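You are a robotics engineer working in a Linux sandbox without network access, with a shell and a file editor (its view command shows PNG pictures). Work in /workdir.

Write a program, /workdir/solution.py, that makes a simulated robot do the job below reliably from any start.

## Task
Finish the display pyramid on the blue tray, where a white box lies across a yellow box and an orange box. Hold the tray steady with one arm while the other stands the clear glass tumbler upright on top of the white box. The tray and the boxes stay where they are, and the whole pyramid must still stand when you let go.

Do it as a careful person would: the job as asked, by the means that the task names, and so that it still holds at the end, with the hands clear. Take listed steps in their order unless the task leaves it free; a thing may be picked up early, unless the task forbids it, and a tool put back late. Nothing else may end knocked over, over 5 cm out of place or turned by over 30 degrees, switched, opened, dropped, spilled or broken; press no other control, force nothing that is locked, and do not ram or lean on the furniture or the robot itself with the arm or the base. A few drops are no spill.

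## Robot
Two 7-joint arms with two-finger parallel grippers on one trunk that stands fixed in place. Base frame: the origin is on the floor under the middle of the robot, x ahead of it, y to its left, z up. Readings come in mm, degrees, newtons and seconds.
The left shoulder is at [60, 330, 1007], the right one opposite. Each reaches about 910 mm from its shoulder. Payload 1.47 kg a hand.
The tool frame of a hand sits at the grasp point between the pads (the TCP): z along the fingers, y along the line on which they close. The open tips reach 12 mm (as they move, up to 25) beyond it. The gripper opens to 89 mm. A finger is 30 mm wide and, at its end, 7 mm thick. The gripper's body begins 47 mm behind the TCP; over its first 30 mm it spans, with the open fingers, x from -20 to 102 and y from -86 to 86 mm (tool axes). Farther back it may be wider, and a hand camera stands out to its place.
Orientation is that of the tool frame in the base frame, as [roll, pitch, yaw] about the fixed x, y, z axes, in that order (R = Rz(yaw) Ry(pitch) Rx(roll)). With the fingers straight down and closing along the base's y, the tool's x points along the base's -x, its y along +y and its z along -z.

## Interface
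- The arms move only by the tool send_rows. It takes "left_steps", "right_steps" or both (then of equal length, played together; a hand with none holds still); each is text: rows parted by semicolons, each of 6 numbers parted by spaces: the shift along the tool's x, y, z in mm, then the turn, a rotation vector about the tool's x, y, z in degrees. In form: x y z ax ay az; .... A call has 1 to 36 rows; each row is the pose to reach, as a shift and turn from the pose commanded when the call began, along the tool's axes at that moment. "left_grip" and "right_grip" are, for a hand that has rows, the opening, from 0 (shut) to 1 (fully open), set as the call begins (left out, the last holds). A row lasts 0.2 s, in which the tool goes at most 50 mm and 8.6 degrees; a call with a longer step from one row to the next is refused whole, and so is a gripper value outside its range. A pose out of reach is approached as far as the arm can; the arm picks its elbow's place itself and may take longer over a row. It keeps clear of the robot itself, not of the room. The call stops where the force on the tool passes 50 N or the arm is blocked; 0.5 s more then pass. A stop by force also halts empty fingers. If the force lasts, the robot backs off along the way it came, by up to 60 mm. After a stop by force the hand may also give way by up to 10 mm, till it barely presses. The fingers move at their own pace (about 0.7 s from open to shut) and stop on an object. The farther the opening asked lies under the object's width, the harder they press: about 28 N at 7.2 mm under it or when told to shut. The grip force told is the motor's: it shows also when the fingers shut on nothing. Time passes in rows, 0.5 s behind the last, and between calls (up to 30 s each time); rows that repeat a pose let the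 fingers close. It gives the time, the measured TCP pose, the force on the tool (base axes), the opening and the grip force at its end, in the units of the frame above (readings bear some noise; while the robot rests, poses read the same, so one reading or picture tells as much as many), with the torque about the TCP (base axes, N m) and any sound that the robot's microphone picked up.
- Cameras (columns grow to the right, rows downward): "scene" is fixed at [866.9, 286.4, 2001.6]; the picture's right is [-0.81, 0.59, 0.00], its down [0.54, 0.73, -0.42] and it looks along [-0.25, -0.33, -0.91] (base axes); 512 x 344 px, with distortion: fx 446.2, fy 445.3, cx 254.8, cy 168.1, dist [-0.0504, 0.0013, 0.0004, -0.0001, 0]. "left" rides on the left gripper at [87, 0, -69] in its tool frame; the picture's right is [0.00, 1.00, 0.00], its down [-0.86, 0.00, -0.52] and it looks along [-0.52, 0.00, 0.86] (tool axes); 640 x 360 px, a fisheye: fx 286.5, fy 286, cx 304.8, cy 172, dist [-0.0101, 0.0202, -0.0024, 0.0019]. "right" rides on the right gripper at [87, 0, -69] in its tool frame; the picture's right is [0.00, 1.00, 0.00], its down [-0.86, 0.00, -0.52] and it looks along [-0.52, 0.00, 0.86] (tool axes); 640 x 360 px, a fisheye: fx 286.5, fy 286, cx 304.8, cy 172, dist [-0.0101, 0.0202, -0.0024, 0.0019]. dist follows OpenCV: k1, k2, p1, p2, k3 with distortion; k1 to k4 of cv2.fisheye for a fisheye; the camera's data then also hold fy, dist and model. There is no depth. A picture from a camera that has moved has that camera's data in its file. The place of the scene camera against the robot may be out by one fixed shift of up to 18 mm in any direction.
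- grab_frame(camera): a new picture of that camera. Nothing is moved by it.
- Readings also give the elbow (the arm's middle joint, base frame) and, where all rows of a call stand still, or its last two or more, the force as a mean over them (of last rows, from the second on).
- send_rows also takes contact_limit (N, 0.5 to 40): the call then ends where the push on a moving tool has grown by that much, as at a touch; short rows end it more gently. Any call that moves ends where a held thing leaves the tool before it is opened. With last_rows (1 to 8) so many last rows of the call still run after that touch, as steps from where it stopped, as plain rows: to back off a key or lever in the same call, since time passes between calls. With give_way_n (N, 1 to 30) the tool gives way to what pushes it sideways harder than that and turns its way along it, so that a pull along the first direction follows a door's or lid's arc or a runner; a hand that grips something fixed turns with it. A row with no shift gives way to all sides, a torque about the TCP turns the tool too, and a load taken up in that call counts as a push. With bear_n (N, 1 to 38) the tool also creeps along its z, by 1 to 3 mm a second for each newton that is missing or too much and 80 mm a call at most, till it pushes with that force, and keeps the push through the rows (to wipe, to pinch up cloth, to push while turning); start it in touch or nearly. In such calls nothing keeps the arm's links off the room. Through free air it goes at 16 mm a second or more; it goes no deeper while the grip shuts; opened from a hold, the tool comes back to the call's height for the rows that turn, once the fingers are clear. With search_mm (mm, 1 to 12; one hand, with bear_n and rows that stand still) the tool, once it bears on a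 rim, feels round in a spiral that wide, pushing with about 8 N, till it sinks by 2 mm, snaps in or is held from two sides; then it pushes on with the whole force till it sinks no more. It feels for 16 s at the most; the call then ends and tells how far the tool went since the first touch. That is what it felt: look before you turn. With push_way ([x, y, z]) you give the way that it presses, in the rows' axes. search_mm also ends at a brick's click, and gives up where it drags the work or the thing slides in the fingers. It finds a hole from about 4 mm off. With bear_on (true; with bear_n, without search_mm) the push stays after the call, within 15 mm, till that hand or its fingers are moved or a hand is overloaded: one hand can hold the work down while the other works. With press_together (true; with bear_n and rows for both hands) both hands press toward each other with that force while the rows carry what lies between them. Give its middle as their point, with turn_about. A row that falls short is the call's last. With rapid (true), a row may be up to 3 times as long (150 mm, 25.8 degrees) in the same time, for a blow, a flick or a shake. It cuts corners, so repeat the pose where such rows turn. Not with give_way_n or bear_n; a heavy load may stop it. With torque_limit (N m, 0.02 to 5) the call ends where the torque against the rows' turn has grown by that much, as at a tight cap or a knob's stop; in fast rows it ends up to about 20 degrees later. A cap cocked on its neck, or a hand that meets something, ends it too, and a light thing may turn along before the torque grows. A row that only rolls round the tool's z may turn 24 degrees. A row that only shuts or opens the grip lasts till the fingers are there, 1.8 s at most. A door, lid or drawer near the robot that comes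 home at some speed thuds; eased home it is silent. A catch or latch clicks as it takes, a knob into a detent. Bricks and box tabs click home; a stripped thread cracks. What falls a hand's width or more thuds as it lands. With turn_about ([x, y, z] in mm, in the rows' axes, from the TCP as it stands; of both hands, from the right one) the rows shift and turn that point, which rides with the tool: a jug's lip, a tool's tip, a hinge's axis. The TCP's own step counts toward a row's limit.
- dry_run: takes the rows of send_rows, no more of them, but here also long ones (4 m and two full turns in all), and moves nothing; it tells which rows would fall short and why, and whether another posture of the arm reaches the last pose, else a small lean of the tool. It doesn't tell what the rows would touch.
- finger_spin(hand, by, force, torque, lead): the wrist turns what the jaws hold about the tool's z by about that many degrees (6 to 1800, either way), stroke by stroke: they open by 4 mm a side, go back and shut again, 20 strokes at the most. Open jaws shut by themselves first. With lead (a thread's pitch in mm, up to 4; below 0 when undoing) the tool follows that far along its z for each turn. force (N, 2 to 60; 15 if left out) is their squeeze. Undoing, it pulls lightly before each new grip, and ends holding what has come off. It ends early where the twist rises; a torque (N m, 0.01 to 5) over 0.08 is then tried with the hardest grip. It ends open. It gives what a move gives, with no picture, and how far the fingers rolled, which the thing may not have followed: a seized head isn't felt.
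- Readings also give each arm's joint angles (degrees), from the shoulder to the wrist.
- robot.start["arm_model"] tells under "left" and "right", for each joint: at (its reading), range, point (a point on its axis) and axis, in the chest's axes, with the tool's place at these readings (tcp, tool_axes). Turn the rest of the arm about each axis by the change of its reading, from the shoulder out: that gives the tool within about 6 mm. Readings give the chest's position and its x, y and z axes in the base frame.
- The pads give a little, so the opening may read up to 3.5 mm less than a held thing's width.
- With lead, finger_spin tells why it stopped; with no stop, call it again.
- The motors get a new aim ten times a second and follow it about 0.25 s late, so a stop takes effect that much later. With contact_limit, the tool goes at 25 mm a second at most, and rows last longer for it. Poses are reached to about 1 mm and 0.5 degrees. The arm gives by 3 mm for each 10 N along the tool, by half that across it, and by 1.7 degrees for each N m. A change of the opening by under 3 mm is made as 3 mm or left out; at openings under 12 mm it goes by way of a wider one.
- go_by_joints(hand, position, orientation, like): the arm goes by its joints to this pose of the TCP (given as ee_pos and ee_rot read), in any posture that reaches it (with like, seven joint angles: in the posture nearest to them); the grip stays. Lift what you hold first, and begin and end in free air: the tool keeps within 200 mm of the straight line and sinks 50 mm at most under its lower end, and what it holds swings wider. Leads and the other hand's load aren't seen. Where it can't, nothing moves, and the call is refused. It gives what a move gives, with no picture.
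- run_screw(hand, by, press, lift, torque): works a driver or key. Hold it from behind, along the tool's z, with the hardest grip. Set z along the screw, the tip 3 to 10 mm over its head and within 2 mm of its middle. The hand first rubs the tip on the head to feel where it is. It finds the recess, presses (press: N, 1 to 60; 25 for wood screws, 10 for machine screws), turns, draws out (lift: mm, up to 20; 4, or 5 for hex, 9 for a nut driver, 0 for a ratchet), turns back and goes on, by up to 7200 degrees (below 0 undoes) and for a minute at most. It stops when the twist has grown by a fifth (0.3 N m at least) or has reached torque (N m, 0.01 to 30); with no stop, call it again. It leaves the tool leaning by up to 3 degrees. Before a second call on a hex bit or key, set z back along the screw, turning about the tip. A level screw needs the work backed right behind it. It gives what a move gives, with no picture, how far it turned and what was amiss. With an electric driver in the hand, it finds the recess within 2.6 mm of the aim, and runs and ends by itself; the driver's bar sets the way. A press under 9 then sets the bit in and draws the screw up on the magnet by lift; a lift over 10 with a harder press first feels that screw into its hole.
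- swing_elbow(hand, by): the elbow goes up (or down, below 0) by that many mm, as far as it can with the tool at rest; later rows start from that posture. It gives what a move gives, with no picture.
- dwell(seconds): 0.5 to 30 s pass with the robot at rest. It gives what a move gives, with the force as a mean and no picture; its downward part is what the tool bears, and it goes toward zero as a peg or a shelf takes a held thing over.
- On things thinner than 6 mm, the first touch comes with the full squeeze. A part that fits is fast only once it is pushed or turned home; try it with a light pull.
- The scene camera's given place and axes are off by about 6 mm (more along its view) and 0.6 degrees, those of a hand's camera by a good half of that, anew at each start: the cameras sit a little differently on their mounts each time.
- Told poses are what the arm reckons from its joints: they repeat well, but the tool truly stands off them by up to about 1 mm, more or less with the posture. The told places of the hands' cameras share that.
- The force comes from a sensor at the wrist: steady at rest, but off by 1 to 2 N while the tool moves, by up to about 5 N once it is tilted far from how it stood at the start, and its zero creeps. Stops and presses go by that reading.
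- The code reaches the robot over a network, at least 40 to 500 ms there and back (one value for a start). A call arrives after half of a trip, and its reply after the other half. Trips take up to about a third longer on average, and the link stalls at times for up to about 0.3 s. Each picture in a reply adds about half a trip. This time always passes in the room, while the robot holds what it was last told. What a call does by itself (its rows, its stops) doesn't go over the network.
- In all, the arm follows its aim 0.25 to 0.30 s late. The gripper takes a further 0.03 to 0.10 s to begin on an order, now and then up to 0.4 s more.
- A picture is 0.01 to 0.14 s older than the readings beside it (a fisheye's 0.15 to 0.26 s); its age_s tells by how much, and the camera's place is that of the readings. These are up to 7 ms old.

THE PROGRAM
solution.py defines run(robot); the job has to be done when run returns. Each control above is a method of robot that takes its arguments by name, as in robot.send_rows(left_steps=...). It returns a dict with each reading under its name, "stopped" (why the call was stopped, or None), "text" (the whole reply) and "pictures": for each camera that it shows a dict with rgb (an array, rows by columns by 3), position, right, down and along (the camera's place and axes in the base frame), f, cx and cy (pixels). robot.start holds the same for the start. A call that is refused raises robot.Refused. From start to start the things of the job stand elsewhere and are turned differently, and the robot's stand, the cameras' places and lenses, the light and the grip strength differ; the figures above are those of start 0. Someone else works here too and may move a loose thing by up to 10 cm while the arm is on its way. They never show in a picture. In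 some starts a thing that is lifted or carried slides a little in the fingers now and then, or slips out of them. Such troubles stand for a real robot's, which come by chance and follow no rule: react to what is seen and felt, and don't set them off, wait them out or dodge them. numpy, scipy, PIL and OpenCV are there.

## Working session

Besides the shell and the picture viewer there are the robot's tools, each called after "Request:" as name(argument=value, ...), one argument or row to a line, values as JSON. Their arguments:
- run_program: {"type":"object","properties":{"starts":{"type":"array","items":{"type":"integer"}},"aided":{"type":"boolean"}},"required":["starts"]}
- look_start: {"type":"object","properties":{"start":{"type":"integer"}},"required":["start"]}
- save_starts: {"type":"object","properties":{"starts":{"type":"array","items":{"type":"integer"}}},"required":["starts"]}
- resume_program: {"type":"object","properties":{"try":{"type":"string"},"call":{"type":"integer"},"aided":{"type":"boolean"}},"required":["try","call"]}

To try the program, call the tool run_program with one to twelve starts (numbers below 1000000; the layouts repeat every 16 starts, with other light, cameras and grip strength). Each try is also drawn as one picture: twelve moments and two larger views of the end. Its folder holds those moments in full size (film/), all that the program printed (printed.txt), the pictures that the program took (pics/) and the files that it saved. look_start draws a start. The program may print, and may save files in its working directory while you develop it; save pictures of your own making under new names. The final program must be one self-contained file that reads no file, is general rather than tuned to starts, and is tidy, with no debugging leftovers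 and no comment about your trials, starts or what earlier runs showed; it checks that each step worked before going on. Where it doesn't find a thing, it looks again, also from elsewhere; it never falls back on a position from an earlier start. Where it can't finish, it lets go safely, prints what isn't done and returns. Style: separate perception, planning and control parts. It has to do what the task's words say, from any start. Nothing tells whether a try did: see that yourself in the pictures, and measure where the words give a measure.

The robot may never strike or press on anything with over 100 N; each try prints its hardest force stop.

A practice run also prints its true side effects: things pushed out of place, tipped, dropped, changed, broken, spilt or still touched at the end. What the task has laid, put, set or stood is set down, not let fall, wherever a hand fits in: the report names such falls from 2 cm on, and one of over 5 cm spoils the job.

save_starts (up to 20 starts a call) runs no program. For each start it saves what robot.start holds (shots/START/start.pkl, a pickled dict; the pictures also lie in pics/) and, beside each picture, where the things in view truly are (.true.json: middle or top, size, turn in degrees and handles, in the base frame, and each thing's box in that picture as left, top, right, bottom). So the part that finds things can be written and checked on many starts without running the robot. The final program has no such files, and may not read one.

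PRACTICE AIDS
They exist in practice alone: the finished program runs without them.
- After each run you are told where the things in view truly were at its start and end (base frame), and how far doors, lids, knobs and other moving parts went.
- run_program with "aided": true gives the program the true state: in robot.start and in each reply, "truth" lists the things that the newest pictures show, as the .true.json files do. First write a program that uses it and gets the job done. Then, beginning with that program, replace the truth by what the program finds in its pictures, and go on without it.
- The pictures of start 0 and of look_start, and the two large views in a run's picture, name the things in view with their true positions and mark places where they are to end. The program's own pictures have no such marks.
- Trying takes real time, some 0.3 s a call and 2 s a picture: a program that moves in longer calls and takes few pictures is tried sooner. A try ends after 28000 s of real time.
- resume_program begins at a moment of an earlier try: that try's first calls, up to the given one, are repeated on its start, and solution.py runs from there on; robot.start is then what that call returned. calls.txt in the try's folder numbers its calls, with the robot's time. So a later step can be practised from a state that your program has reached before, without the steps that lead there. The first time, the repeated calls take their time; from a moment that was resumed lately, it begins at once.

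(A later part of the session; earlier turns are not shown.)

Request:
run_program(
  starts=[1,3,4,5,6,9,11,13,14,15,24,28],
  aided=true,
)

```text
start 1: the program ran to its end; ended at 69 s after 44 calls; force stops 0; side effects: none; picture: runs/006_start1/film.png
truly, at the start (base frame, mm): stock tray middle [750.0, -150.0, 737.0], turned -90.0 degrees; tumbler middle [612.0, 134.0, 766.0], turned 129.0 degrees; valve box middle [750.0, -170.0, 741.0], turned 0.0 degrees; box of 30 mm screws middle [690.0, -80.0, 745.0], turned -90.0 degrees; paper bag middle [660.0, 450.0, 796.0]
truly, at the end (base frame, mm): stock tray middle [750.0, -152.0, 737.0], turned -90.0 degrees; tumbler middle [750.0, -171.0, 805.0], turned 102.0 degrees; valve box middle [750.0, -171.0, 741.0], turned 0.0 degrees; valve box lid middle [750.0, -174.0, 758.0], turned to -0.0 degrees (shut 0.0, open 170.0); box of 30 mm screws middle [690.0, -81.0, 745.0], turned -90.0 degrees; box of 40 mm screws middle [810.0, -81.0, 745.0], turned -90.0 degrees; paper bag middle [660.0, 450.0, 796.0]; lid middle [650.0, -600.0, 930.0], turned -90.0 degrees
truly, parts that move: valve box lid turns from 0 (shut) to 170 (open) degrees: -0 at the start, -0 to -0 on the way, -0 at the end; kitchen scale tare button slides from 0 (shut) to 2 (open) mm: -0 at the start, -0 to -0 on the way, -0 at the end
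Done: the glass stands upright on the white box, and both hands are clear.

start 3: the program ran to its end; ended at 72 s after 44 calls; force stops 0; side effects: none; picture: runs/006_start3/film.png
truly, at the start (base frame, mm): stock tray middle [750.0, -150.0, 737.0], turned -90.0 degrees; tumbler middle [624.0, 133.0, 766.0], turned 157.0 degrees; valve box middle [750.0, -170.0, 741.0], turned 0.0 degrees; valve box lid middle [750.0, -173.0, 758.0], turned to -0.0 degrees (shut 0.0, open 170.0); lid middle [650.0, -600.0, 930.0], turned -90.0 degrees; box of 30 mm screws middle [690.0, -80.0, 745.0], turned -90.0 degrees; paper bag middle [660.0, 450.0, 796.0]; water bottle middle [650.0, -600.0, 826.0], turned -90.0 degrees
truly, at the end (base frame, mm): stock tray middle [750.0, -149.0, 737.0], turned -90.0 degrees; tumbler middle [750.0, -169.0, 805.0], turned 137.0 degrees; valve box middle [750.0, -170.0, 741.0], turned 0.0 degrees; valve box lid middle [750.0, -173.0, 758.0], turned to -0.0 degrees (shut 0.0, open 170.0); box of 30 mm screws middle [690.0, -79.0, 745.0], turned -90.0 degrees; box of 40 mm screws middle [810.0, -79.0, 745.0], turned -90.0 degrees; paper bag middle [660.0, 450.0, 796.0]; lid middle [650.0, -600.0, 930.0], turned -90.0 degrees
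truly, parts that move: valve box lid turns from 0 (shut) to 170 (open) degrees: -0 at the start, -0 to -0 on the way, -0 at the end; kitchen scale tare button slides from 0 (shut) to 2 (open) mm: -0 at the start, -0 to -0 on the way, -0 at the end
Done: the glass stands upright on the white box, and both hands are clear.

start 4: the program ran to its end; ended at 72 s after 43 calls; force stops 0; side effects: none; picture: runs/006_start4/film.png
truly, at the start (base frame, mm): stock tray middle [750.0, -150.0, 737.0], turned -90.0 degrees; tumbler middle [641.0, 100.0, 766.0], turned 102.0 degrees; valve box middle [750.0, -170.0, 741.0], turned 0.0 degrees; box of 30 mm screws middle [690.0, -80.0, 745.0], turned -90.0 degrees; valve box lid middle [750.0, -173.0, 758.0], turned to -0.0 degrees (shut 0.0, open 170.0)
truly, at the end (base frame, mm): stock tray middle [750.0, -148.0, 737.0], turned -90.0 degrees; tumbler middle [749.0, -169.0, 805.0], turned 85.0 degrees; valve box middle [750.0, -170.0, 741.0], turned 0.0 degrees; valve box lid middle [750.0, -173.0, 758.0], turned to -0.0 degrees (shut 0.0, open 170.0); box of 30 mm screws middle [690.0, -78.0, 745.0], turned -90.0 degrees; box of 40 mm screws middle [810.0, -79.0, 745.0], turned -90.0 degrees; paper bag middle [660.0, 450.0, 796.0]; lid middle [650.0, -600.0, 930.0], turned -90.0 degrees
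truly, parts that move: valve box lid turns from 0 (shut) to 170 (open) degrees: -0 at the start, -0 to -0 on the way, -0 at the end; kitchen scale tare button slides from 0 (shut) to 2 (open) mm: -0 at the start, -0 to -0 on the way, -0 at the end
Done: the glass stands upright on the white box, and both hands are clear.

start 5: the program ran to its end; ended at 72 s after 44 calls; force stops 0; side effects: none; picture: runs/006_start5/film.png
truly, at the start (base frame, mm): stock tray middle [750.0, -200.0, 737.0], turned -90.0 degrees; tumbler middle [589.0, 159.0, 766.0], turned -28.0 degrees; valve box middle [750.0, -220.0, 741.0], turned 0.0 degrees; paper bag middle [660.0, 400.0, 796.0]; box of 30 mm screws middle [690.0, -130.0, 745.0], turned -90.0 degrees; valve box lid middle [750.0, -223.0, 758.0], turned to -0.0 degrees (shut 0.0, open 170.0)
truly, at the end (base frame, mm): stock tray middle [750.0, -199.0, 737.0], turned -90.0 degrees; tumbler middle [750.0, -219.0, 805.0], turned -62.0 degrees; valve box middle [750.0, -220.0, 741.0], turned 0.0 degrees; valve box lid middle [750.0, -223.0, 758.0], turned to -0.0 degrees (shut 0.0, open 170.0); box of 30 mm screws middle [690.0, -129.0, 745.0], turned -90.0 degrees; box of 40 mm screws middle [810.0, -129.0, 745.0], turned -90.0 degrees; paper bag middle [660.0, 400.0, 796.0]; lid middle [650.0, -650.0, 930.0], turned -90.0 degrees
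truly, parts that move: valve box lid turns from 0 (shut) to 170 (open) degrees: -0 at the start, -0 to -0 on the way, -0 at the end; kitchen scale tare button slides from 0 (shut) to 2 (open) mm: -0 at the start, -0 to -0 on the way, -0 at the end
Done: the glass stands upright on the white box, and both hands are clear.

start 6: the program ran to its end; ended at 74 s after 47 calls; force stops 0; side effects: none; picture: runs/006_start6/film.png
truly, at the start (base frame, mm): stock tray middle [700.0, -150.0, 737.0], turned -90.0 degrees; tumbler middle [616.0, 142.0, 766.0], turned 47.0 degrees; valve box middle [700.0, -170.0, 741.0], turned 0.0 degrees; box of 30 mm screws middle [640.0, -80.0, 745.0], turned -90.0 degrees; valve box lid middle [700.0, -173.0, 758.0], turned to -0.0 degrees (shut 0.0, open 170.0); lid middle [600.0, -600.0, 930.0], turned -90.0 degrees; paper bag middle [610.0, 450.0, 796.0]; water bottle middle [600.0, -600.0, 826.0], turned -90.0 degrees; box of 40 mm screws middle [760.0, -80.0, 745.0], turned -90.0 degrees
truly, at the end (base frame, mm): stock tray middle [700.0, -150.0, 737.0], turned -90.0 degrees; tumbler middle [700.0, -169.0, 805.0], turned 17.0 degrees; valve box middle [700.0, -170.0, 741.0], turned 0.0 degrees; valve box lid middle [700.0, -173.0, 758.0], turned to -0.0 degrees (shut 0.0, open 170.0); box of 30 mm screws middle [640.0, -80.0, 745.0], turned -90.0 degrees; paper bag middle [610.0, 450.0, 796.0]; box of 40 mm screws middle [760.0, -80.0, 745.0], turned -90.0 degrees; lid middle [600.0, -600.0, 930.0], turned -90.0 degrees
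truly, parts that move: valve box lid turns from 0 (shut) to 170 (open) degrees: -0 at the start, -0 to -0 on the way, -0 at the end; kitchen scale tare button slides from 0 (shut) to 2 (open) mm: -0 at the start, -0 to -0 on the way, -0 at the end; angle valve handle turns from 0 (shut) to 90 (open) degrees: 0 at the start, 0 to 0 on the way, 0 at the end; angle valve handle turns from 0 (shut) to 90 (open) degrees: 0 at the start, 0 to 0 on the way, 0 at the end
Done: the glass stands upright on the white box, and both hands are clear.

start 9: the program ran to its end; ended at 70 s after 46 calls; force stops 0; side effects: none; picture: runs/006_start9/film.png
truly, at the start (base frame, mm): stock tray middle [750.0, -150.0, 737.0], turned -90.0 degrees; tumbler middle [676.0, 198.0, 766.0], turned -145.0 degrees; valve box middle [750.0, -170.0, 741.0], turned 0.0 degrees; box of 30 mm screws middle [690.0, -80.0, 745.0], turned -90.0 degrees; valve box lid middle [750.0, -173.0, 758.0], turned to -0.0 degrees (shut 0.0, open 170.0)
truly, at the end (base frame, mm): stock tray middle [750.0, -151.0, 737.0], turned -90.0 degrees; tumbler middle [752.0, -171.0, 805.0], turned -165.0 degrees; valve box middle [750.0, -170.0, 741.0], turned 0.0 degrees; valve box lid middle [750.0, -173.0, 758.0], turned to -0.0 degrees (shut 0.0, open 170.0); box of 30 mm screws middle [690.0, -80.0, 745.0], turned -90.0 degrees; box of 40 mm screws middle [810.0, -80.0, 745.0], turned -90.0 degrees; paper bag middle [660.0, 450.0, 796.0]; lid middle [650.0, -600.0, 930.0], turned -90.0 degrees
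truly, parts that move: valve box lid turns from 0 (shut) to 170 (open) degrees: -0 at the start, -0 to -0 on the way, -0 at the end; kitchen scale tare button slides from 0 (shut) to 2 (open) mm: -0 at the start, -0 to -0 on the way, -0 at the end
Done: the glass stands upright on the white box, and both hands are clear.

start 11: the program ran to its end; ended at 72 s after 47 calls; force stops 0; side effects: none; picture: runs/006_start11/film.png
truly, at the start (base frame, mm): stock tray middle [750.0, -150.0, 737.0], turned -90.0 degrees; tumbler middle [654.0, 103.0, 766.0], turned 142.0 degrees; valve box middle [750.0, -170.0, 741.0], turned 0.0 degrees; valve box lid middle [750.0, -173.0, 758.0], turned to -0.0 degrees (shut 0.0, open 170.0); box of 30 mm screws middle [690.0, -80.0, 745.0], turned -90.0 degrees; lid middle [650.0, -600.0, 930.0], turned -90.0 degrees; water bottle middle [650.0, -600.0, 826.0], turned -90.0 degrees; paper bag middle [660.0, 450.0, 796.0]
truly, at the end (base frame, mm): stock tray middle [750.0, -151.0, 737.0], turned -90.0 degrees; tumbler middle [750.0, -170.0, 805.0], turned 122.0 degrees; valve box middle [750.0, -172.0, 741.0], turned 0.0 degrees; valve box lid middle [750.0, -175.0, 758.0], turned to -0.0 degrees (shut 0.0, open 170.0); box of 30 mm screws middle [690.0, -81.0, 745.0], turned -90.0 degrees; box of 40 mm screws middle [810.0, -81.0, 745.0], turned -90.0 degrees; paper bag middle [660.0, 450.0, 796.0]; lid middle [650.0, -600.0, 930.0], turned -90.0 degrees
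truly, parts that move: valve box lid turns from 0 (shut) to 170 (open) degrees: -0 at the start, -0 to -0 on the way, -0 at the end; kitchen scale tare button slides from 0 (shut) to 2 (open) mm: -0 at the start, -0 to -0 on the way, -0 at the end
Done: the glass stands upright on the white box, and both hands are clear.

start 13: the program ran to its end; ended at 78 s after 45 calls; force stops 0; side effects: none; picture: runs/006_start13/film.png
truly, at the start (base frame, mm): stock tray middle [750.0, -150.0, 737.0], turned -90.0 degrees; tumbler middle [619.0, 146.0, 766.0], turned 85.0 degrees; valve box middle [750.0, -170.0, 741.0], turned 0.0 degrees; paper bag middle [660.0, 450.0, 796.0]; valve box lid middle [750.0, -173.0, 758.0], turned to -0.0 degrees (shut 0.0, open 170.0); box of 30 mm screws middle [690.0, -80.0, 745.0], turned -90.0 degrees; lid middle [650.0, -600.0, 930.0], turned -90.0 degrees
truly, at the end (base frame, mm): stock tray middle [750.0, -150.0, 737.0], turned -90.0 degrees; tumbler middle [750.0, -168.0, 805.0], turned 58.0 degrees; valve box middle [750.0, -170.0, 741.0], turned 0.0 degrees; valve box lid middle [750.0, -173.0, 758.0], turned to -0.0 degrees (shut 0.0, open 170.0); box of 30 mm screws middle [690.0, -80.0, 745.0], turned -90.0 degrees; box of 40 mm screws middle [810.0, -80.0, 745.0], turned -90.0 degrees; paper bag middle [660.0, 450.0, 796.0]; lid middle [650.0, -600.0, 930.0], turned -90.0 degrees
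truly, parts that move: valve box lid turns from 0 (shut) to 170 (open) degrees: -0 at the start, -0 to -0 on the way, -0 at the end; kitchen scale tare button slides from 0 (shut) to 2 (open) mm: -0 at the start, -0 to -0 on the way, -0 at the end
Done: the glass stands upright on the white box, and both hands are clear.

start 14: the program ran to its end; ended at 79 s after 43 calls; force stops 0; side effects: none; picture: runs/006_start14/film.png
truly, at the start (base frame, mm): stock tray middle [700.0, -100.0, 737.0], turned -90.0 degrees; tumbler middle [636.0, 234.0, 766.0], turned 21.0 degrees; valve box middle [700.0, -120.0, 741.0], turned 0.0 degrees; box of 30 mm screws middle [640.0, -30.0, 745.0], turned -90.0 degrees; lid middle [600.0, -550.0, 930.0], turned -90.0 degrees; valve box lid middle [700.0, -123.0, 758.0], turned to -0.0 degrees (shut 0.0, open 170.0)
truly, at the end (base frame, mm): stock tray middle [700.0, -99.0, 737.0], turned -90.0 degrees; tumbler middle [701.0, -119.0, 805.0], turned -5.0 degrees; valve box middle [700.0, -120.0, 741.0], turned 0.0 degrees; valve box lid middle [700.0, -123.0, 758.0], turned to -0.0 degrees (shut 0.0, open 170.0); box of 30 mm screws middle [640.0, -29.0, 745.0], turned -90.0 degrees; box of 40 mm screws middle [760.0, -29.0, 745.0], turned -90.0 degrees; paper bag middle [610.0, 500.0, 796.0]; lid middle [600.0, -550.0, 930.0], turned -90.0 degrees
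truly, parts that move: valve box lid turns from 0 (shut) to 170 (open) degrees: -0 at the start, -0 to -0 on the way, -0 at the end; kitchen scale tare button slides from 0 (shut) to 2 (open) mm: -0 at the start, -0 to -0 on the way, -0 at the end; angle valve handle turns from 0 (shut) to 90 (open) degrees: 0 at the start, 0 to 0 on the way, 0 at the end; angle valve handle turns from 0 (shut) to 90 (open) degrees: 0 at the start, 0 to 0 on the way, 0 at the end
Done: the glass stands upright on the white box, and both hands are clear.

start 15: the program ran to its end; ended at 73 s after 44 calls; force stops 0; side effects: none; picture: runs/006_start15/film.png
truly, at the start (base frame, mm): stock tray middle [800.0, -150.0, 737.0], turned -90.0 degrees; tumbler middle [634.0, 263.0, 766.0], turned 20.0 degrees; valve box middle [800.0, -170.0, 741.0], turned 0.0 degrees
truly, at the end (base frame, mm): stock tray middle [800.0, -151.0, 737.0], turned -90.0 degrees; tumbler middle [798.0, -170.0, 805.0], turned -14.0 degrees; valve box middle [800.0, -171.0, 741.0], turned 0.0 degrees; valve box lid middle [800.0, -174.0, 758.0], turned to -0.0 degrees (shut 0.0, open 170.0); box of 30 mm screws middle [740.0, -81.0, 745.0], turned -90.0 degrees; box of 40 mm screws middle [860.0, -81.0, 745.0], turned -90.0 degrees; lid middle [700.0, -600.0, 930.0], turned -90.0 degrees; paper bag middle [710.0, 450.0, 796.0]
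truly, parts that move: valve box lid turns from 0 (shut) to 170 (open) degrees: -0 at the start, -0 to -0 on the way, -0 at the end; kitchen scale tare button slides from 0 (shut) to 2 (open) mm: -0 at the start, -0 to -0 on the way, -0 at the end
Done: the glass stands upright on the white box, and both hands are clear.

start 24: the program ran to its end; ended at 69 s after 44 calls; force stops 0; side effects: none; picture: runs/006_start24/film.png
truly, at the start (base frame, mm): stock tray middle [800.0, -150.0, 737.0], turned -90.0 degrees; tumbler middle [657.0, 164.0, 766.0], turned -92.0 degrees; valve box middle [800.0, -170.0, 741.0], turned 0.0 degrees
truly, at the end (base frame, mm): stock tray middle [800.0, -150.0, 737.0], turned -90.0 degrees; tumbler middle [799.0, -169.0, 805.0], turned -119.0 degrees; valve box middle [800.0, -170.0, 741.0], turned 0.0 degrees; valve box lid middle [800.0, -173.0, 758.0], turned to -0.0 degrees (shut 0.0, open 170.0); box of 30 mm screws middle [740.0, -80.0, 745.0], turned -90.0 degrees; box of 40 mm screws middle [860.0, -80.0, 745.0], turned -90.0 degrees; lid middle [700.0, -600.0, 930.0], turned -90.0 degrees; paper bag middle [710.0, 450.0, 796.0]
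truly, parts that move: valve box lid turns from 0 (shut) to 170 (open) degrees: -0 at the start, -0 to -0 on the way, -0 at the end; kitchen scale tare button slides from 0 (shut) to 2 (open) mm: -0 at the start, -0 to -0 on the way, -0 at the end
Done: the glass stands upright on the white box, and both hands are clear.

start 28: the program ran to its end; ended at 100 s after 66 calls; force stops 0; side effects: none; picture: runs/006_start28/film.png
truly, at the start (base frame, mm): stock tray middle [750.0, -100.0, 737.0], turned -90.0 degrees; tumbler middle [570.0, 345.0, 766.0], turned -108.0 degrees; valve box middle [750.0, -120.0, 741.0], turned 0.0 degrees; box of 30 mm screws middle [690.0, -30.0, 745.0], turned -90.0 degrees; valve box lid middle [750.0, -123.0, 758.0], turned to -0.0 degrees (shut 0.0, open 170.0); paper bag middle [660.0, 500.0, 796.0]
truly, at the end (base frame, mm): stock tray middle [750.0, -100.0, 737.0], turned -90.0 degrees; tumbler middle [748.0, -120.0, 805.0], turned -139.0 degrees; valve box middle [750.0, -120.0, 741.0], turned 0.0 degrees; valve box lid middle [750.0, -123.0, 758.0], turned to -0.0 degrees (shut 0.0, open 170.0); box of 30 mm screws middle [690.0, -30.0, 745.0], turned -90.0 degrees; box of 40 mm screws middle [810.0, -30.0, 745.0], turned -90.0 degrees; paper bag middle [660.0, 500.0, 796.0]; lid middle [650.0, -550.0, 930.0], turned -90.0 degrees
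truly, parts that move: valve box lid turns from 0 (shut) to 170 (open) degrees: -0 at the start, -0 to -0 on the way, -0 at the end; kitchen scale tare button slides from 0 (shut) to 2 (open) mm: -0 at the start, -0 to -0 on the way, -0 at the end
Done: the glass stands upright on the white box, and both hands are clear.
```

```bash
cd /workdir && cat dev/main.py
```

```text
"""Stands the glass tumbler on the white box while the other hand holds the blue tray.

The hand nearer to the white box (the placer) takes the glass, with its fingers leaning forward and
its camera above, and brings it over the box. The other hand (the holder) pinches the tray's wall
and keeps hold of it until the glass stands free. Lengths are in mm, forces in N.
"""
from dataclasses import dataclass, replace

import cv2
import numpy as np
from scipy.ndimage import gaussian_filter1d, map_coordinates
from scipy.optimize import least_squares
from scipy.spatial.transform import Rotation

UP = np.array([0.0, 0.0, 1.0])

# Sizes of the things; heights count from the counter.
TRAY_SIZE = np.array([360.0, 270.0])
TRAY_HEIGHT = 35.0
TRAY_WALL = 3.0
LID_SIZE = np.array([135.0, 68.0])
LID_HEIGHT = 39.0
OPEN_BOX_HEIGHT = 48.0
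GLASS_HEIGHT = 92.0
RIM_RADIUS = 38.0
FOOT_RADIUS = 34.0

# Sizes of the robot.
FINGER_HALF_WIDTH = 15.0
FINGER_TIP = 12.0
FINGER_FACES = (0.7, 7.8)  # inner and outer face, beyond half the opening
TOOL_LENGTH = 247.0
WRIST_OFFSET = 76.0
WRIST_REACH = 649.0

# How the job is done.
GLASS_LEAN = 45.0
TRAY_LEAN = 25.0
GRASP_DEPTH = 20.0
GRASP_SETBACK = 2.0
GLASS_GRIP = 0.75
TRAY_OPENING = 0.35
CARRY_CLEARANCE = 20.0
ATTEMPTS = 8


class Trouble(Exception):
    """A step did not work; the message says what was seen or felt."""


def level(angle):
    """The level unit vector at this angle from the base's x axis."""
    return np.array([np.cos(angle), np.sin(angle), 0.0])


def bearing(vector):
    return np.arctan2(vector[1], vector[0])


def gap(a, b):
    """Level distance between two points."""
    return float(np.hypot(a[0] - b[0], a[1] - b[1]))


def at_z(point, height):
    return np.array([point[0], point[1], height])


# ---------------------------------------------------------------------------
# Perception
# ---------------------------------------------------------------------------

class View:
    """A picture with its camera model."""

    def __init__(self, picture, mount_error=(0.0, 0.0, 0.0)):
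        self.rgb = np.asarray(picture["rgb"], np.float32)
        self.axes = np.array([picture[k] for k in ("right", "down", "along")], float)
        self.eye = np.array(picture["position"], float) + np.asarray(mount_error) @ self.axes
        self.focal = np.array([picture["f"], picture.get("fy", picture["f"])], float)
        self.centre = np.array([picture["cx"], picture["cy"]], float)
        self.fisheye = picture.get("model") == "fisheye"
        self.dist = np.array(picture.get("dist", np.zeros(5)), float)
        self.log_grey = np.log((self.rgb.mean(axis=2) + self.rgb.max(axis=2)) / 2 + 20.0)

    def project(self, points):
        """Pixels of base-frame points; far outside the picture for those out of view."""
        local = (points - self.eye) @ self.axes.T
        radius = np.hypot(local[..., 0], local[..., 1]) + 1e-9
        angle = np.arctan2(radius, local[..., 2])
        if self.fisheye:
            bent = angle * np.polyval([*self.dist[3::-1], 1.0], angle ** 2)
        else:
            slope = np.tan(np.minimum(angle, 1.0))
            bent = slope * np.polyval([*self.dist[[4, 1, 0]], 1.0], slope ** 2)
        pixels = local[..., :2] * (bent / radius)[..., None] * self.focal + self.centre
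        return np.where((angle < 1.1)[..., None], pixels, -1e3)

    def rays(self, pixels):
        """Directions in the base frame of the rays through these pixels."""
        matrix = np.array([[self.focal[0], 0, self.centre[0]], [0, self.focal[1], self.centre[1]], [0, 0, 1]])
        undistort = cv2.fisheye.undistortPoints if self.fisheye else cv2.undistortPoints
        flat = undistort(np.asarray(pixels, float).reshape(-1, 1, 2), matrix, self.dist).reshape(-1, 2)
        return np.c_[flat, np.ones(len(flat))] @ self.axes

    def at_height(self, points, height):
        """Where the lines of sight through these points meet a level plane."""
        rays = points - self.eye
        return self.eye + rays * np.asarray((height - self.eye[2]) / rays[..., 2])[..., None]

    def pixel_size(self, point):
        return np.linalg.norm(point - self.eye) / self.focal[0]

    def sample(self, image, points):
        """Values of a one-channel image at base-frame points, NaN out of view."""
        pixels = self.project(points)
        return map_coordinates(image, [pixels[..., 1], pixels[..., 0]], order=1, cval=np.nan)

    def blueness(self):
        """High on the tray, in light and in shade."""
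        red, _, blue = np.moveaxis(cv2.GaussianBlur(self.rgb, (0, 0), 0.7), 2, 0)
        return (blue - red) / (blue + red + 30.0)

    def blue_excess(self):
        """Like blueness, but linear in the colour, so that blur leaves an edge where it is."""
        red, blue = self.rgb[..., 0], self.rgb[..., 2]
        return (blue * np.median((red + 20) / (blue + 20)) - red) / np.percentile(blue, 80)

    def whiteness(self):
        """High where the picture is bright and colourless, whatever the camera's colour cast."""
        rgb = self.rgb + 20.0
        rgb = rgb * np.median(rgb.mean(axis=2, keepdims=True) / rgb, axis=(0, 1))
        return (2 * rgb.min(axis=2) - rgb.max(axis=2)) / np.percentile(rgb, 80)


@dataclass
class Rectangle:
    """A level rectangle (the tray's rim, the white box's lid) and the share of its outline that was seen."""
    centre: np.ndarray
    yaw: float
    size: np.ndarray
    support: float = 0.0

    def sides(self):
        """For each side its middle, its outward normal and its length."""
        for k in range(4):
            normal = level(self.yaw + k * np.pi / 2)
            yield self.centre + normal * self.size[k % 2] / 2, normal, self.size[1 - k % 2]

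    def outside(self, points):
        """How far points lie beyond the outline, seen from above (below 0 within it)."""
        return np.max([(points - middle) @ normal for middle, normal, _ in self.sides()], axis=0)


@dataclass
class Ring:
    """A level circle of the glass and the share of it that shows as a dark line."""
    centre: np.ndarray
    support: float


def level_grid(centre, half_width, step):
    offsets = np.arange(-half_width, half_width + step / 2, step)
    x, y = np.meshgrid(offsets, offsets, indexing="ij")
    return centre + np.stack([x, y, np.zeros_like(x)], axis=-1)


def lattice(*counts):
    """All whole-numbered points from -count to count along each axis."""
    return np.stack(np.meshgrid(*(np.arange(-n, n + 1.0) for n in counts)), axis=-1).reshape(-1, len(counts))


def find_mount_error(pictures, tool_to_camera, opening):
    """How far a hand camera sits off its told place, in its own axes, from the outline of the open fingers."""
    view = View(dict(pictures[0], position=np.zeros(3), right=(1, 0, 0), down=(0, 1, 0), along=(0, 0, 1)))
    brightest = np.max([np.max(picture["rgb"], axis=2) for picture in pictures], axis=0).astype(np.float32)
    image = np.log(cv2.GaussianBlur(brightest, (0, 0), 0.7) + 20)
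    inner, outer = opening / 2 + np.array(FINGER_FACES)
    half, tip = FINGER_HALF_WIDTH, FINGER_TIP
    edges = [((half, inner + 3, tip), (half, outer - 1, tip), (0, 0, 1)),
             ((half, outer, tip - 2), (half, outer, tip - 12), (0, 1, 0)),
             ((half - 4, inner, tip), (4 - half, inner, tip), (0, -1, 0)),
             ((-half, inner, tip - 4), (-half, inner, tip - 22), (0, -1, 0))]
    points = np.vstack([np.linspace(a, b, 6) * (1, side, 1) for a, b, _ in edges for side in (-1, 1)])
    normals = np.vstack([np.tile(n, (6, 1)) * (1, side, 1) for _, _, n in edges for side in (-1, 1)])
    within, beyond = tool_to_camera(points - 0.6 * normals), tool_to_camera(points + 0.6 * normals)
    error = np.zeros(3)
    for step in (1.0, 0.2):
        trials = (error + step * lattice(10, 10, 12))[:, None]
        contrast = np.nan_to_num(view.sample(image, beyond - trials) - view.sample(image, within - trials))
        score = np.tanh(contrast / 0.7).mean(axis=1)
        error = trials[np.argmax(score), 0]
    return error if score.max() > 0.3 else None


def edge_points(view, evidence, line, normal, width, min_step):
    """Points within `width` of a line at which the evidence falls most steeply along the normal."""
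    offsets = np.linspace(-width, width, 41)
    profiles = view.sample(evidence, line[:, None] + offsets[:, None] * normal)
    blur = max(2.0, 8 * view.pixel_size(line.mean(axis=0)) / width)
    fall = np.nan_to_num(-blur * gaussian_filter1d(profiles, blur, axis=1, order=1, mode="nearest"))
    best = np.argmax(fall[:, 1:-1], axis=1) + 1
    before, peak, after = (fall[np.arange(len(line)), best + k] for k in (-1, 0, 1))
    between = np.clip(0.5 * (before - after) / np.minimum(before - 2 * peak + after, -1e-9), -1, 1)
    return (line + (offsets[best] + between * width / 20)[:, None] * normal)[peak > min_step]


def fit_rectangle(view, evidence, shape, widths, min_step, depth=0.0, free_height=False):
    """Pulls a rectangle onto the edges where the evidence falls off outwards.

    With depth it is the top of a block, whose outline is its lower edge on the sides that face the camera.
    """
    along = np.linspace(-0.45, 0.45, 30)[:, None]

    def moved(change):
        return replace(shape, centre=shape.centre + change[:3] * [1, 1, free_height], yaw=shape.yaw + change[3] / 100)

    def misfit(change, edges):
        trial = moved(change)
        return np.concatenate([(view.at_height(points, trial.centre[2] - drop) - middle) @ normal
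                               for (middle, normal, _), (points, drop) in zip(trial.sides(), edges)] + [0.01 * change])

    for width in widths:
        edges = []
        for middle, normal, length in shape.sides():
            drop = depth if (view.eye - middle) @ normal > 0 else 0.0
            line = middle - drop * UP + along * length * np.cross(UP, normal)
            edges.append((edge_points(view, evidence, line, normal, width, min_step), drop))
        fit = least_squares(misfit, np.zeros(4), loss="cauchy", f_scale=width / 6, args=(edges,))
        shape = replace(moved(fit.x), support=np.sum(np.abs(fit.fun[:-4]) < width / 2.5) / (4 * len(along)))
    return shape


def fit_tray(view, guess, widths, free_height):
    rough = fit_rectangle(view, view.blueness(), guess, widths, 0.02, TRAY_HEIGHT, free_height)
    fine = max(4.0, 3 * view.pixel_size(guess.centre))
    return fit_rectangle(view, view.blue_excess(), rough, (fine, fine), 0.01, TRAY_HEIGHT, free_height)


def find_tray(view):
    """The tray's rim, from the largest blue patch. Its apparent size gives its height."""
    evidence = view.blueness()
    mask = (evidence - np.median(evidence) > 0.17).astype(np.uint8)
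    mask = cv2.morphologyEx(mask, cv2.MORPH_OPEN, np.ones((3, 3), np.uint8))
    patches = cv2.findContours(mask, cv2.RETR_EXTERNAL, cv2.CHAIN_APPROX_NONE)[0]
    if not patches:
        return None
    rays = view.rays(max(patches, key=cv2.contourArea))
    rays = rays[rays[:, 2] < -0.2]
    if len(rays) < 100:
        return None
    middle, sides, turn = cv2.minAreaRect((1000 * rays[:, :2] / -rays[:, 2:]).astype(np.float32))
    scale = np.sqrt(np.prod(TRAY_SIZE) / max(np.prod(sides), 1.0))
    guess = Rectangle(view.eye + scale * np.array([*middle, -1000.0]),
                      np.radians(turn + (90 if sides[1] > sides[0] else 0)), TRAY_SIZE)
    tray = fit_tray(view, guess, (40, 20, 10), free_height=True)
    return tray if tray.support > 0.55 else None


def track_tray(view, tray):
    """The tray's rim near its last place, where only a part of it may show."""
    found = fit_tray(view, tray, (16, 8), free_height=False)
    return found if found.support > 0.35 else None


def find_lid(view, tray):
    """The white box's top: the oblong on the tray that is whitest against its surroundings."""
    evidence = view.whiteness()
    step = 2.0
    grid = level_grid(tray.centre + (LID_HEIGHT - TRAY_HEIGHT) * UP, 230, step)
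    plan = view.sample(evidence, grid)
    known = np.isfinite(plan) & (tray.outside(grid) < -8)
    if not known.any():
        return None
    plan = np.where(known, np.clip(plan - np.median(plan[known]), 0, 0.7), 0).astype(np.float32)
    kernel_grid = level_grid(np.zeros(3), 90, step)
    best_score, guess = 0.1, None
    for yaw in tray.yaw + np.radians(np.arange(0, 180, 6)):
        beyond = Rectangle(np.zeros(3), yaw, LID_SIZE).outside(kernel_grid)
        inner, band = beyond < 0, (beyond > 0) & (beyond < 12)
        score = cv2.filter2D(plan, -1, (inner / inner.sum() - band / band.sum()).astype(np.float32))
        if score.max() > best_score:
            best_score = score.max()
            guess = Rectangle(grid[np.unravel_index(np.argmax(score), score.shape)], yaw, LID_SIZE)
    return guess and fit_rectangle(view, evidence, guess, (6, 4, 3), 0.03)


SPOKES = np.array([level(angle) for angle in np.linspace(0, 2 * np.pi, 60, endpoint=False)])


def line_margin(view, centre):
    """Distance beside a dark line of the glass at which the picture is bright again."""
    return max(2.5, 2.2 * view.pixel_size(centre))


def fit_ring(view, guess, radius, margin, span=(3, 3, 4)):
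    """Moves a level circle across and along the line of sight until it lies on a thin dark line."""
    image = cv2.GaussianBlur(view.log_grey, (0, 0), max(0.5, 0.2 * margin / view.pixel_size(guess)))
    sight = (guess - view.eye) / radius
    centre = guess
    for step, counts in ((margin / 3, span), (margin / 9, (3, 3, 3))):
        trials = centre + step * lattice(*counts) @ np.array([(1, 0, 0), (0, 1, 0), sight / 2])
        inside, on, outside = (view.sample(image, trials[:, None] + SPOKES * (radius + k * margin)) for k in (-1, 0, 1))
        depth = np.nan_to_num(np.minimum(inside, outside) - on).clip(0)
        best = np.argmax((depth / (depth + 0.25)).mean(axis=1))
        centre = trials[best]
    return Ring(centre, float(np.mean(depth[best] > 0.05)))


def search_rim(view, around, reach):
    """The best match for the glass's rim within `reach` of a point and about at its height."""
    margin = line_margin(view, around)
    step = margin / 3
    border = int(np.ceil((RIM_RADIUS + margin) / step)) + 1
    grid = level_grid(around, reach + border * step, step)
    plan = cv2.GaussianBlur(view.sample(view.log_grey, grid).astype(np.float32), (0, 0), 0.7)
    size = len(plan) - 2 * border

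    def shifted(offset):
        i, j = np.round(offset[:2] / step).astype(int) + border
        return plan[i:i + size, j:j + size]

    score = np.zeros((size, size), np.float32)
    for spoke in SPOKES:
        inside, on, outside = (shifted(spoke * (RIM_RADIUS + k * margin)) for k in (-1, 0, 1))
        score += np.clip(np.nan_to_num(np.minimum(inside, outside) - on), 0, 0.15)
    rings = []
    for _ in range(3):
        i, j = np.unravel_index(np.argmax(score), score.shape)
        cv2.circle(score, (int(j), int(i)), int(15 / step), 0.0, -1)
        rings.append(fit_ring(view, grid[i + border, j + border], RIM_RADIUS, margin))
< truncated lines 333-522 >
...to_tool(goal.position)
        turn = Rotation.from_matrix(here.rotation.T @ goal.rotation).as_rotvec(degrees=True)
        count = int(np.clip(np.ceil(max(np.linalg.norm(shift) / (0.2 * speed), np.linalg.norm(turn) / 5)), 2, 34))
        shares = np.r_[(1 - np.cos(np.pi * np.arange(1, count + 1) / count)) / 2, 1, 1]
        return self.send(np.outer(shares, np.r_[shift, turn]), **options)

    def check_arrival(self, goal, stopped):
        if stopped:
            raise Trouble(str(stopped))
        miss = np.linalg.norm(self.pose.position - goal.position)
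        if miss > 6:
            raise Trouble(f"the {self.name} hand stayed {miss:.0f} mm short of its goal")

    def move(self, goal, **options):
        self.check_arrival(goal, self.glide(goal, **options))

    def rise_to(self, height):
        here = self.pose
        if here.position[2] < height - 5:
            self.move(Pose(at_z(here.position, height), here.rotation))

    def swing(self, goal):
        """Goes through free air by the joints, into the posture with the elbow up and the wrist in mid-range."""
        swivel = float(self.swivel_sign * np.degrees(bearing(goal.position - self.shoulder)))
        self.check_arrival(goal, self.link.call(
            "go_by_joints", hand=self.name, position=goal.position.tolist(),
            orientation=Rotation.from_matrix(goal.rotation).as_euler("xyz", degrees=True).tolist(),
            like=[swivel, 0, 0, 130, 0, 20, 0]))

        self.send(np.zeros((4, 6)), grip=opening)


# ---------------------------------------------------------------------------
# The job
# ---------------------------------------------------------------------------

class Job:
    def __init__(self, robot):
        self.link = Link(robot)
        self.placer, self.holder = Arm(self.link, "right"), Arm(self.link, "left")
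        self.tray = self.lid = None
        self.rim = None  # middle of the glass's rim, where it was last seen or held

    @property
    def counter(self):
        return self.tray.centre[2] - TRAY_HEIGHT

    @property
    def free_height(self):
        """Where the hands pass over everything on the counter."""
        return self.counter + 230

    def run(self):
        self.get_ready()
        for _ in range(ATTEMPTS):
            try:
                self.survey_tray()
                self.locate_glass()
                if not can_grasp(self.placer.shoulder, self.rim):
                    self.bring_within_reach()
                self.pick_up(self.placer)
                self.carry_over_box()
                self.hold_tray()
                self.stand_on_box()
                self.let_go_of_tray()
                self.check_pyramid()
                return
            except Trouble as trouble:
                print(f"Starting over: {trouble}")
                self.free_hands()
        raise Trouble(f"no success in {ATTEMPTS} attempts")

    # Getting ready and finding things

    def get_ready(self):
        """Finds the tray roughly, gives the hands their parts and turns their cameras forward."""
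        cameras = ("scene", "right", "left")
        for pictures in (self.link.robot.start["pictures"].get, self.link.picture):
            self.tray = self.tray or next(filter(None, (find_tray(View(pictures(name))) for name in cameras)), None)
        if self.tray is None:
            raise Trouble("the tray is not in view")
        self.placer, self.holder = sorted((self.placer, self.holder), key=lambda arm: gap(arm.shoulder, self.tray.centre))
        self.holder.rise_to(self.counter + 310)
        self.holder.swing(parking_pose(self.holder.shoulder, self.counter))
        self.placer.rise_to(self.counter + 310)
        self.placer.swing(overlook_pose(self.placer.shoulder, self.tray.centre, 250))

    def survey_tray(self):
        """Measures the tray and the white box from above."""
        for height in (250, 300, 220, 270):
            self.placer.move(overlook_pose(self.placer.shoulder, self.tray.centre, height))
            view = self.placer.look()
            tray = find_tray(view)
            lid = tray and find_lid(view, tray)
            if lid and lid.support > 0.4 and gap(tray.centre, self.tray.centre) < 60:
                self.tray, self.lid = tray, lid
                return
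            self.tray = tray or find_tray(View(self.link.picture("scene"))) or self.tray
        raise Trouble("the white box was not found on the tray")

    def spot_glass(self, view, around, reach):
        """Looks for the glass on the white box, then on the counter or the tray round a point."""
        rim = find_standing_glass(view, self.lid.centre, 60)
        if rim is None or self.lid.outside(rim) > 0:
            rim = find_standing_glass(view, at_z(around, self.counter), reach)
        if rim is not None:
            self.rim = rim
        return rim is not None

    def locate_glass(self):
        """Looks for the glass with all cameras, then from other places."""
        for look in (lambda: View(self.link.picture("scene")), self.placer.look, self.holder.look):
            if self.spot_glass(look(), self.tray.centre, 600):
                return
        around = self.tray.centre if self.rim is None else self.rim
        for arm in (self.placer, self.holder):
            for pose in lookouts(arm.shoulder, around, self.counter):
                arm.move(pose)
                if self.spot_glass(arm.look(), pose.position, 300):
                    self.park(self.holder)
                    return
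            self.park(arm)
        raise Trouble("no upright glass was found")

    def park(self, arm):
        pose = parking_pose(arm.shoulder, self.counter)
        if gap(arm.pose.position, pose.position) > 20:
            arm.rise_to(self.free_height)
            arm.move(pose, grip=1.0)

    # Handling the glass

    def approach(self, arm):
        """Brings the open fingers to just above the glass, following it for as long as it changes place."""
        far = True
        for _ in range(10):
            aim = self.rim
            if not can_grasp(arm.shoulder, aim):
                raise Trouble(f"the glass is out of the {arm.name} hand's reach")
            grasp = grasp_pose(arm.shoulder, aim)
            arm.move(grasp.shifted(back=70, up=140) if far else grasp.shifted(back=48, up=55), grip=1.0)
            seen = self.spot_glass(arm.look(), aim, 150)
            if far and not seen:
                raise Trouble("the glass is no longer where it was seen")
            if seen and not far and np.linalg.norm(self.rim - aim) < 2.5:
                return
            far = not seen
        raise Trouble("the glass did not come to rest")

    def pick_up(self, arm):
        self.approach(arm)
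        arm.move(grasp_pose(arm.shoulder, self.rim), contact_limit=5)
        rim = find_rim_in_hand(arm.look(), self.rim)
        if rim is None or np.linalg.norm(rim - self.rim) > 8:
            raise Trouble("the glass is not between the fingers")
        grasp = grasp_pose(arm.shoulder, rim)
        if np.linalg.norm(grasp.position - arm.pose.position) > 2:
            arm.move(grasp, contact_limit=5)
        arm.set_grip(GLASS_GRIP)
        self.rim = rim
        self.carry(arm, rim + (CARRY_CLEARANCE - GLASS_HEIGHT) * UP, speed=30)

    def foot_in_hand(self, arm):
        """Where the middle of the held glass's foot is, in the tool's frame."""
        if not arm.has_glass:
            raise Trouble("the glass is not in the hand")
        expected = arm.pose.shifted(back=-GRASP_SETBACK, up=GRASP_DEPTH).position
        rim = find_rim_in_hand(arm.look(), expected)
        self.rim = expected if rim is None else rim
        return arm.pose.to_tool(self.rim - GLASS_HEIGHT * UP)

    def carry(self, arm, foot, speed=110.0):
        """Takes the glass's foot to a point, allowing for where it now sits in the fingers."""
        try:
            arm.move(carrying_pose(arm.shoulder, self.foot_in_hand(arm), foot), speed=speed)
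        finally:
            self.rim = arm.pose.position + GRASP_DEPTH * UP
        if not arm.has_glass:
            raise Trouble("the glass slipped out of the fingers")

    def lower_onto(self, arm, spot):
        """Lowers the glass until its weight is taken over. Tells whether that is at the spot's height."""
        foot = self.foot_in_hand(arm)
        hanging = arm.load
        bottom = carrying_pose(arm.shoulder, foot, spot - 7 * UP)
        while arm.load - hanging < 1.3:
            room = arm.pose.position[2] - bottom.position[2]
            if room < 1.5 or not arm.has_glass:
                return False
            if arm.glide(bottom, speed=10, contact_limit=3):
                self.press_lightly(arm, hanging)
        return abs(arm.pose.to_base(self.foot_in_hand(arm))[2] - spot[2]) < 5

    @staticmethod
    def press_lightly(arm, hanging):
        """After a touch, sinks in small steps until the hand bears clearly less than the hanging glass."""
        for _ in range(4):
            arm.send(np.tile(np.r_[-0.5 * UP @ arm.pose.rotation, 0, 0, 0], (3, 1)))
            if arm.load - hanging >= 1.3:
                return

    def release(self, arm):
        arm.set_grip(1.0)
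        if arm.reading("width") < 85:
            raise Trouble(f"the {arm.name} hand did not open")
        arm.move(arm.pose.shifted(back=48, up=55), speed=60)

    def bring_within_reach(self):
        """The holder moves the glass towards the tray, to where the placer can take it."""
        self.pick_up(self.holder)
        way = way_to_tray(at_z(self.rim, self.counter), self.tray, self.lid)
        spots = [spot for spot in way if can_grasp(self.placer.shoulder, spot + GLASS_HEIGHT * UP, spare=60)]
        if not spots:
            raise Trouble("there is no free spot that both hands reach")
        self.carry(self.holder, spots[0] + CARRY_CLEARANCE * UP)
        if not self.lower_onto(self.holder, spots[0]):
            raise Trouble("the glass did not come down on the counter")
        self.release(self.holder)
        self.park(self.holder)

    def carry_over_box(self):
        """Keeps the glass low up to the tray, then lifts it just over the open boxes."""
        foot = self.placer.pose.to_base(self.foot_in_hand(self.placer))
        way = way_to_tray(foot, self.tray, self.lid)
        if len(way) and gap(way[-1], foot) > 25:
            foot = at_z(way[-1], self.counter + CARRY_CLEARANCE)
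            self.carry(self.placer, foot)
        height = self.counter + OPEN_BOX_HEIGHT + CARRY_CLEARANCE
        self.carry(self.placer, at_z(foot, height), speed=70)
        self.carry(self.placer, at_z(self.lid.centre, height))

    # Holding the tray and finishing the pyramid

    def follow_tray(self):
        """Checks past and through the held glass that the tray and the white box are where they were."""
        view = self.placer.look()
        tray = track_tray(view, self.tray)
        if tray is None:
            raise Trouble("the tray is no longer where it was seen")
        lid = find_lid(view, tray)
        if lid is None:
            raise Trouble("the white box is not under the glass")
        if lid.support > 0.3 and gap(lid.centre, self.lid.centre) > 4:
            self.lid = lid
        if gap(tray.centre, self.tray.centre) > 3:
            self.tray = tray

    def hold_tray(self):
        holder = self.holder
        self.follow_tray()
        pinch = pinch_pose(self.tray, self.lid, holder.shoulder, self.placer.shoulder)
        holder.move(pinch.shifted(back=25, up=130), grip=TRAY_OPENING)
        if not self.placer.has_glass:
            raise Trouble("the glass slipped out of the fingers")
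        self.follow_tray()
        pinch = pinch_pose(self.tray, self.lid, holder.shoulder, self.placer.shoulder)
        holder.move(pinch.shifted(up=40))
        holder.move(pinch, contact_limit=6)
        holder.set_grip(0.0)
        if not holder.has_tray:
            raise Trouble("the fingers did not close on the tray's wall")

    def stand_on_box(self):
        for _ in range(3):
            self.follow_tray()
            self.carry(self.placer, at_z(self.lid.centre, self.counter + OPEN_BOX_HEIGHT + 5), speed=30)
            if not self.holder.has_tray:
                raise Trouble("the hold on the tray was lost")
            if self.lower_onto(self.placer, self.lid.centre) and gap(self.rim, self.lid.centre) < 6:
                self.release(self.placer)
                self.placer.move(self.placer.pose.shifted(back=25, up=60))
                return
            self.carry(self.placer, self.rim + (15 - GLASS_HEIGHT) * UP, speed=30)
        raise Trouble("the glass did not come down flat on the white box")

    def let_go_of_tray(self):
        self.holder.set_grip(TRAY_OPENING)
        self.holder.move(self.holder.pose.shifted(up=60), speed=80)
        self.park(self.holder)

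    def check_pyramid(self):
        for _ in range(3):
            rim = find_standing_glass(self.placer.look(), self.lid.centre, 40)
            if rim is not None and gap(rim, self.lid.centre) < 12:
                self.placer.move(overlook_pose(self.placer.shoulder, self.lid.centre, 280))
                return
            self.placer.move(self.placer.pose.shifted(back=10, up=25))
        raise Trouble("the glass is not seen standing on the white box")

    # Getting out of trouble

    def put_glass_down(self, arm):
        """Stands the held glass on the white box if it is over it, otherwise on the counter beside the tray."""
        foot = arm.pose.to_base(self.foot_in_hand(arm))
        spot = at_z(foot, self.counter)
        if gap(foot, self.lid.centre) < 15:
            spot = self.lid.centre
        elif self.tray.outside(foot) < FOOT_RADIUS and foot[2] > self.counter + TRAY_HEIGHT:
            spot = self.lid.centre
            self.carry(arm, at_z(spot, self.counter + OPEN_BOX_HEIGHT + CARRY_CLEARANCE))
        self.lower_onto(arm, spot)

    def free_hands(self):
        """Sets down what is held, lets go and takes both hands up and clear."""
        for arm in (self.placer, self.holder):
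            try:
                if arm.has_glass:
                    self.put_glass_down(arm)
            except Trouble as trouble:
                print(f"While setting the glass down: {trouble}")
            if arm.pose.position[2] < self.free_height - 50:
                narrow = arm.reading("width") < 50
                arm.set_grip(TRAY_OPENING if narrow else 1.0)
                arm.glide(arm.pose.shifted(back=0 if narrow else 30, up=60), speed=60)
            arm.rise_to(self.free_height)
        self.placer.move(overlook_pose(self.placer.shoulder, self.tray.centre, 250), grip=1.0)
        self.park(self.holder)


def run(robot):
    try:
        Job(robot).run()
        print("Done: the glass stands upright on the white box, and both hands are clear.")
    except Trouble as trouble:
        print(f"Not done: the glass is not known to stand on the white box ({trouble}).")
```

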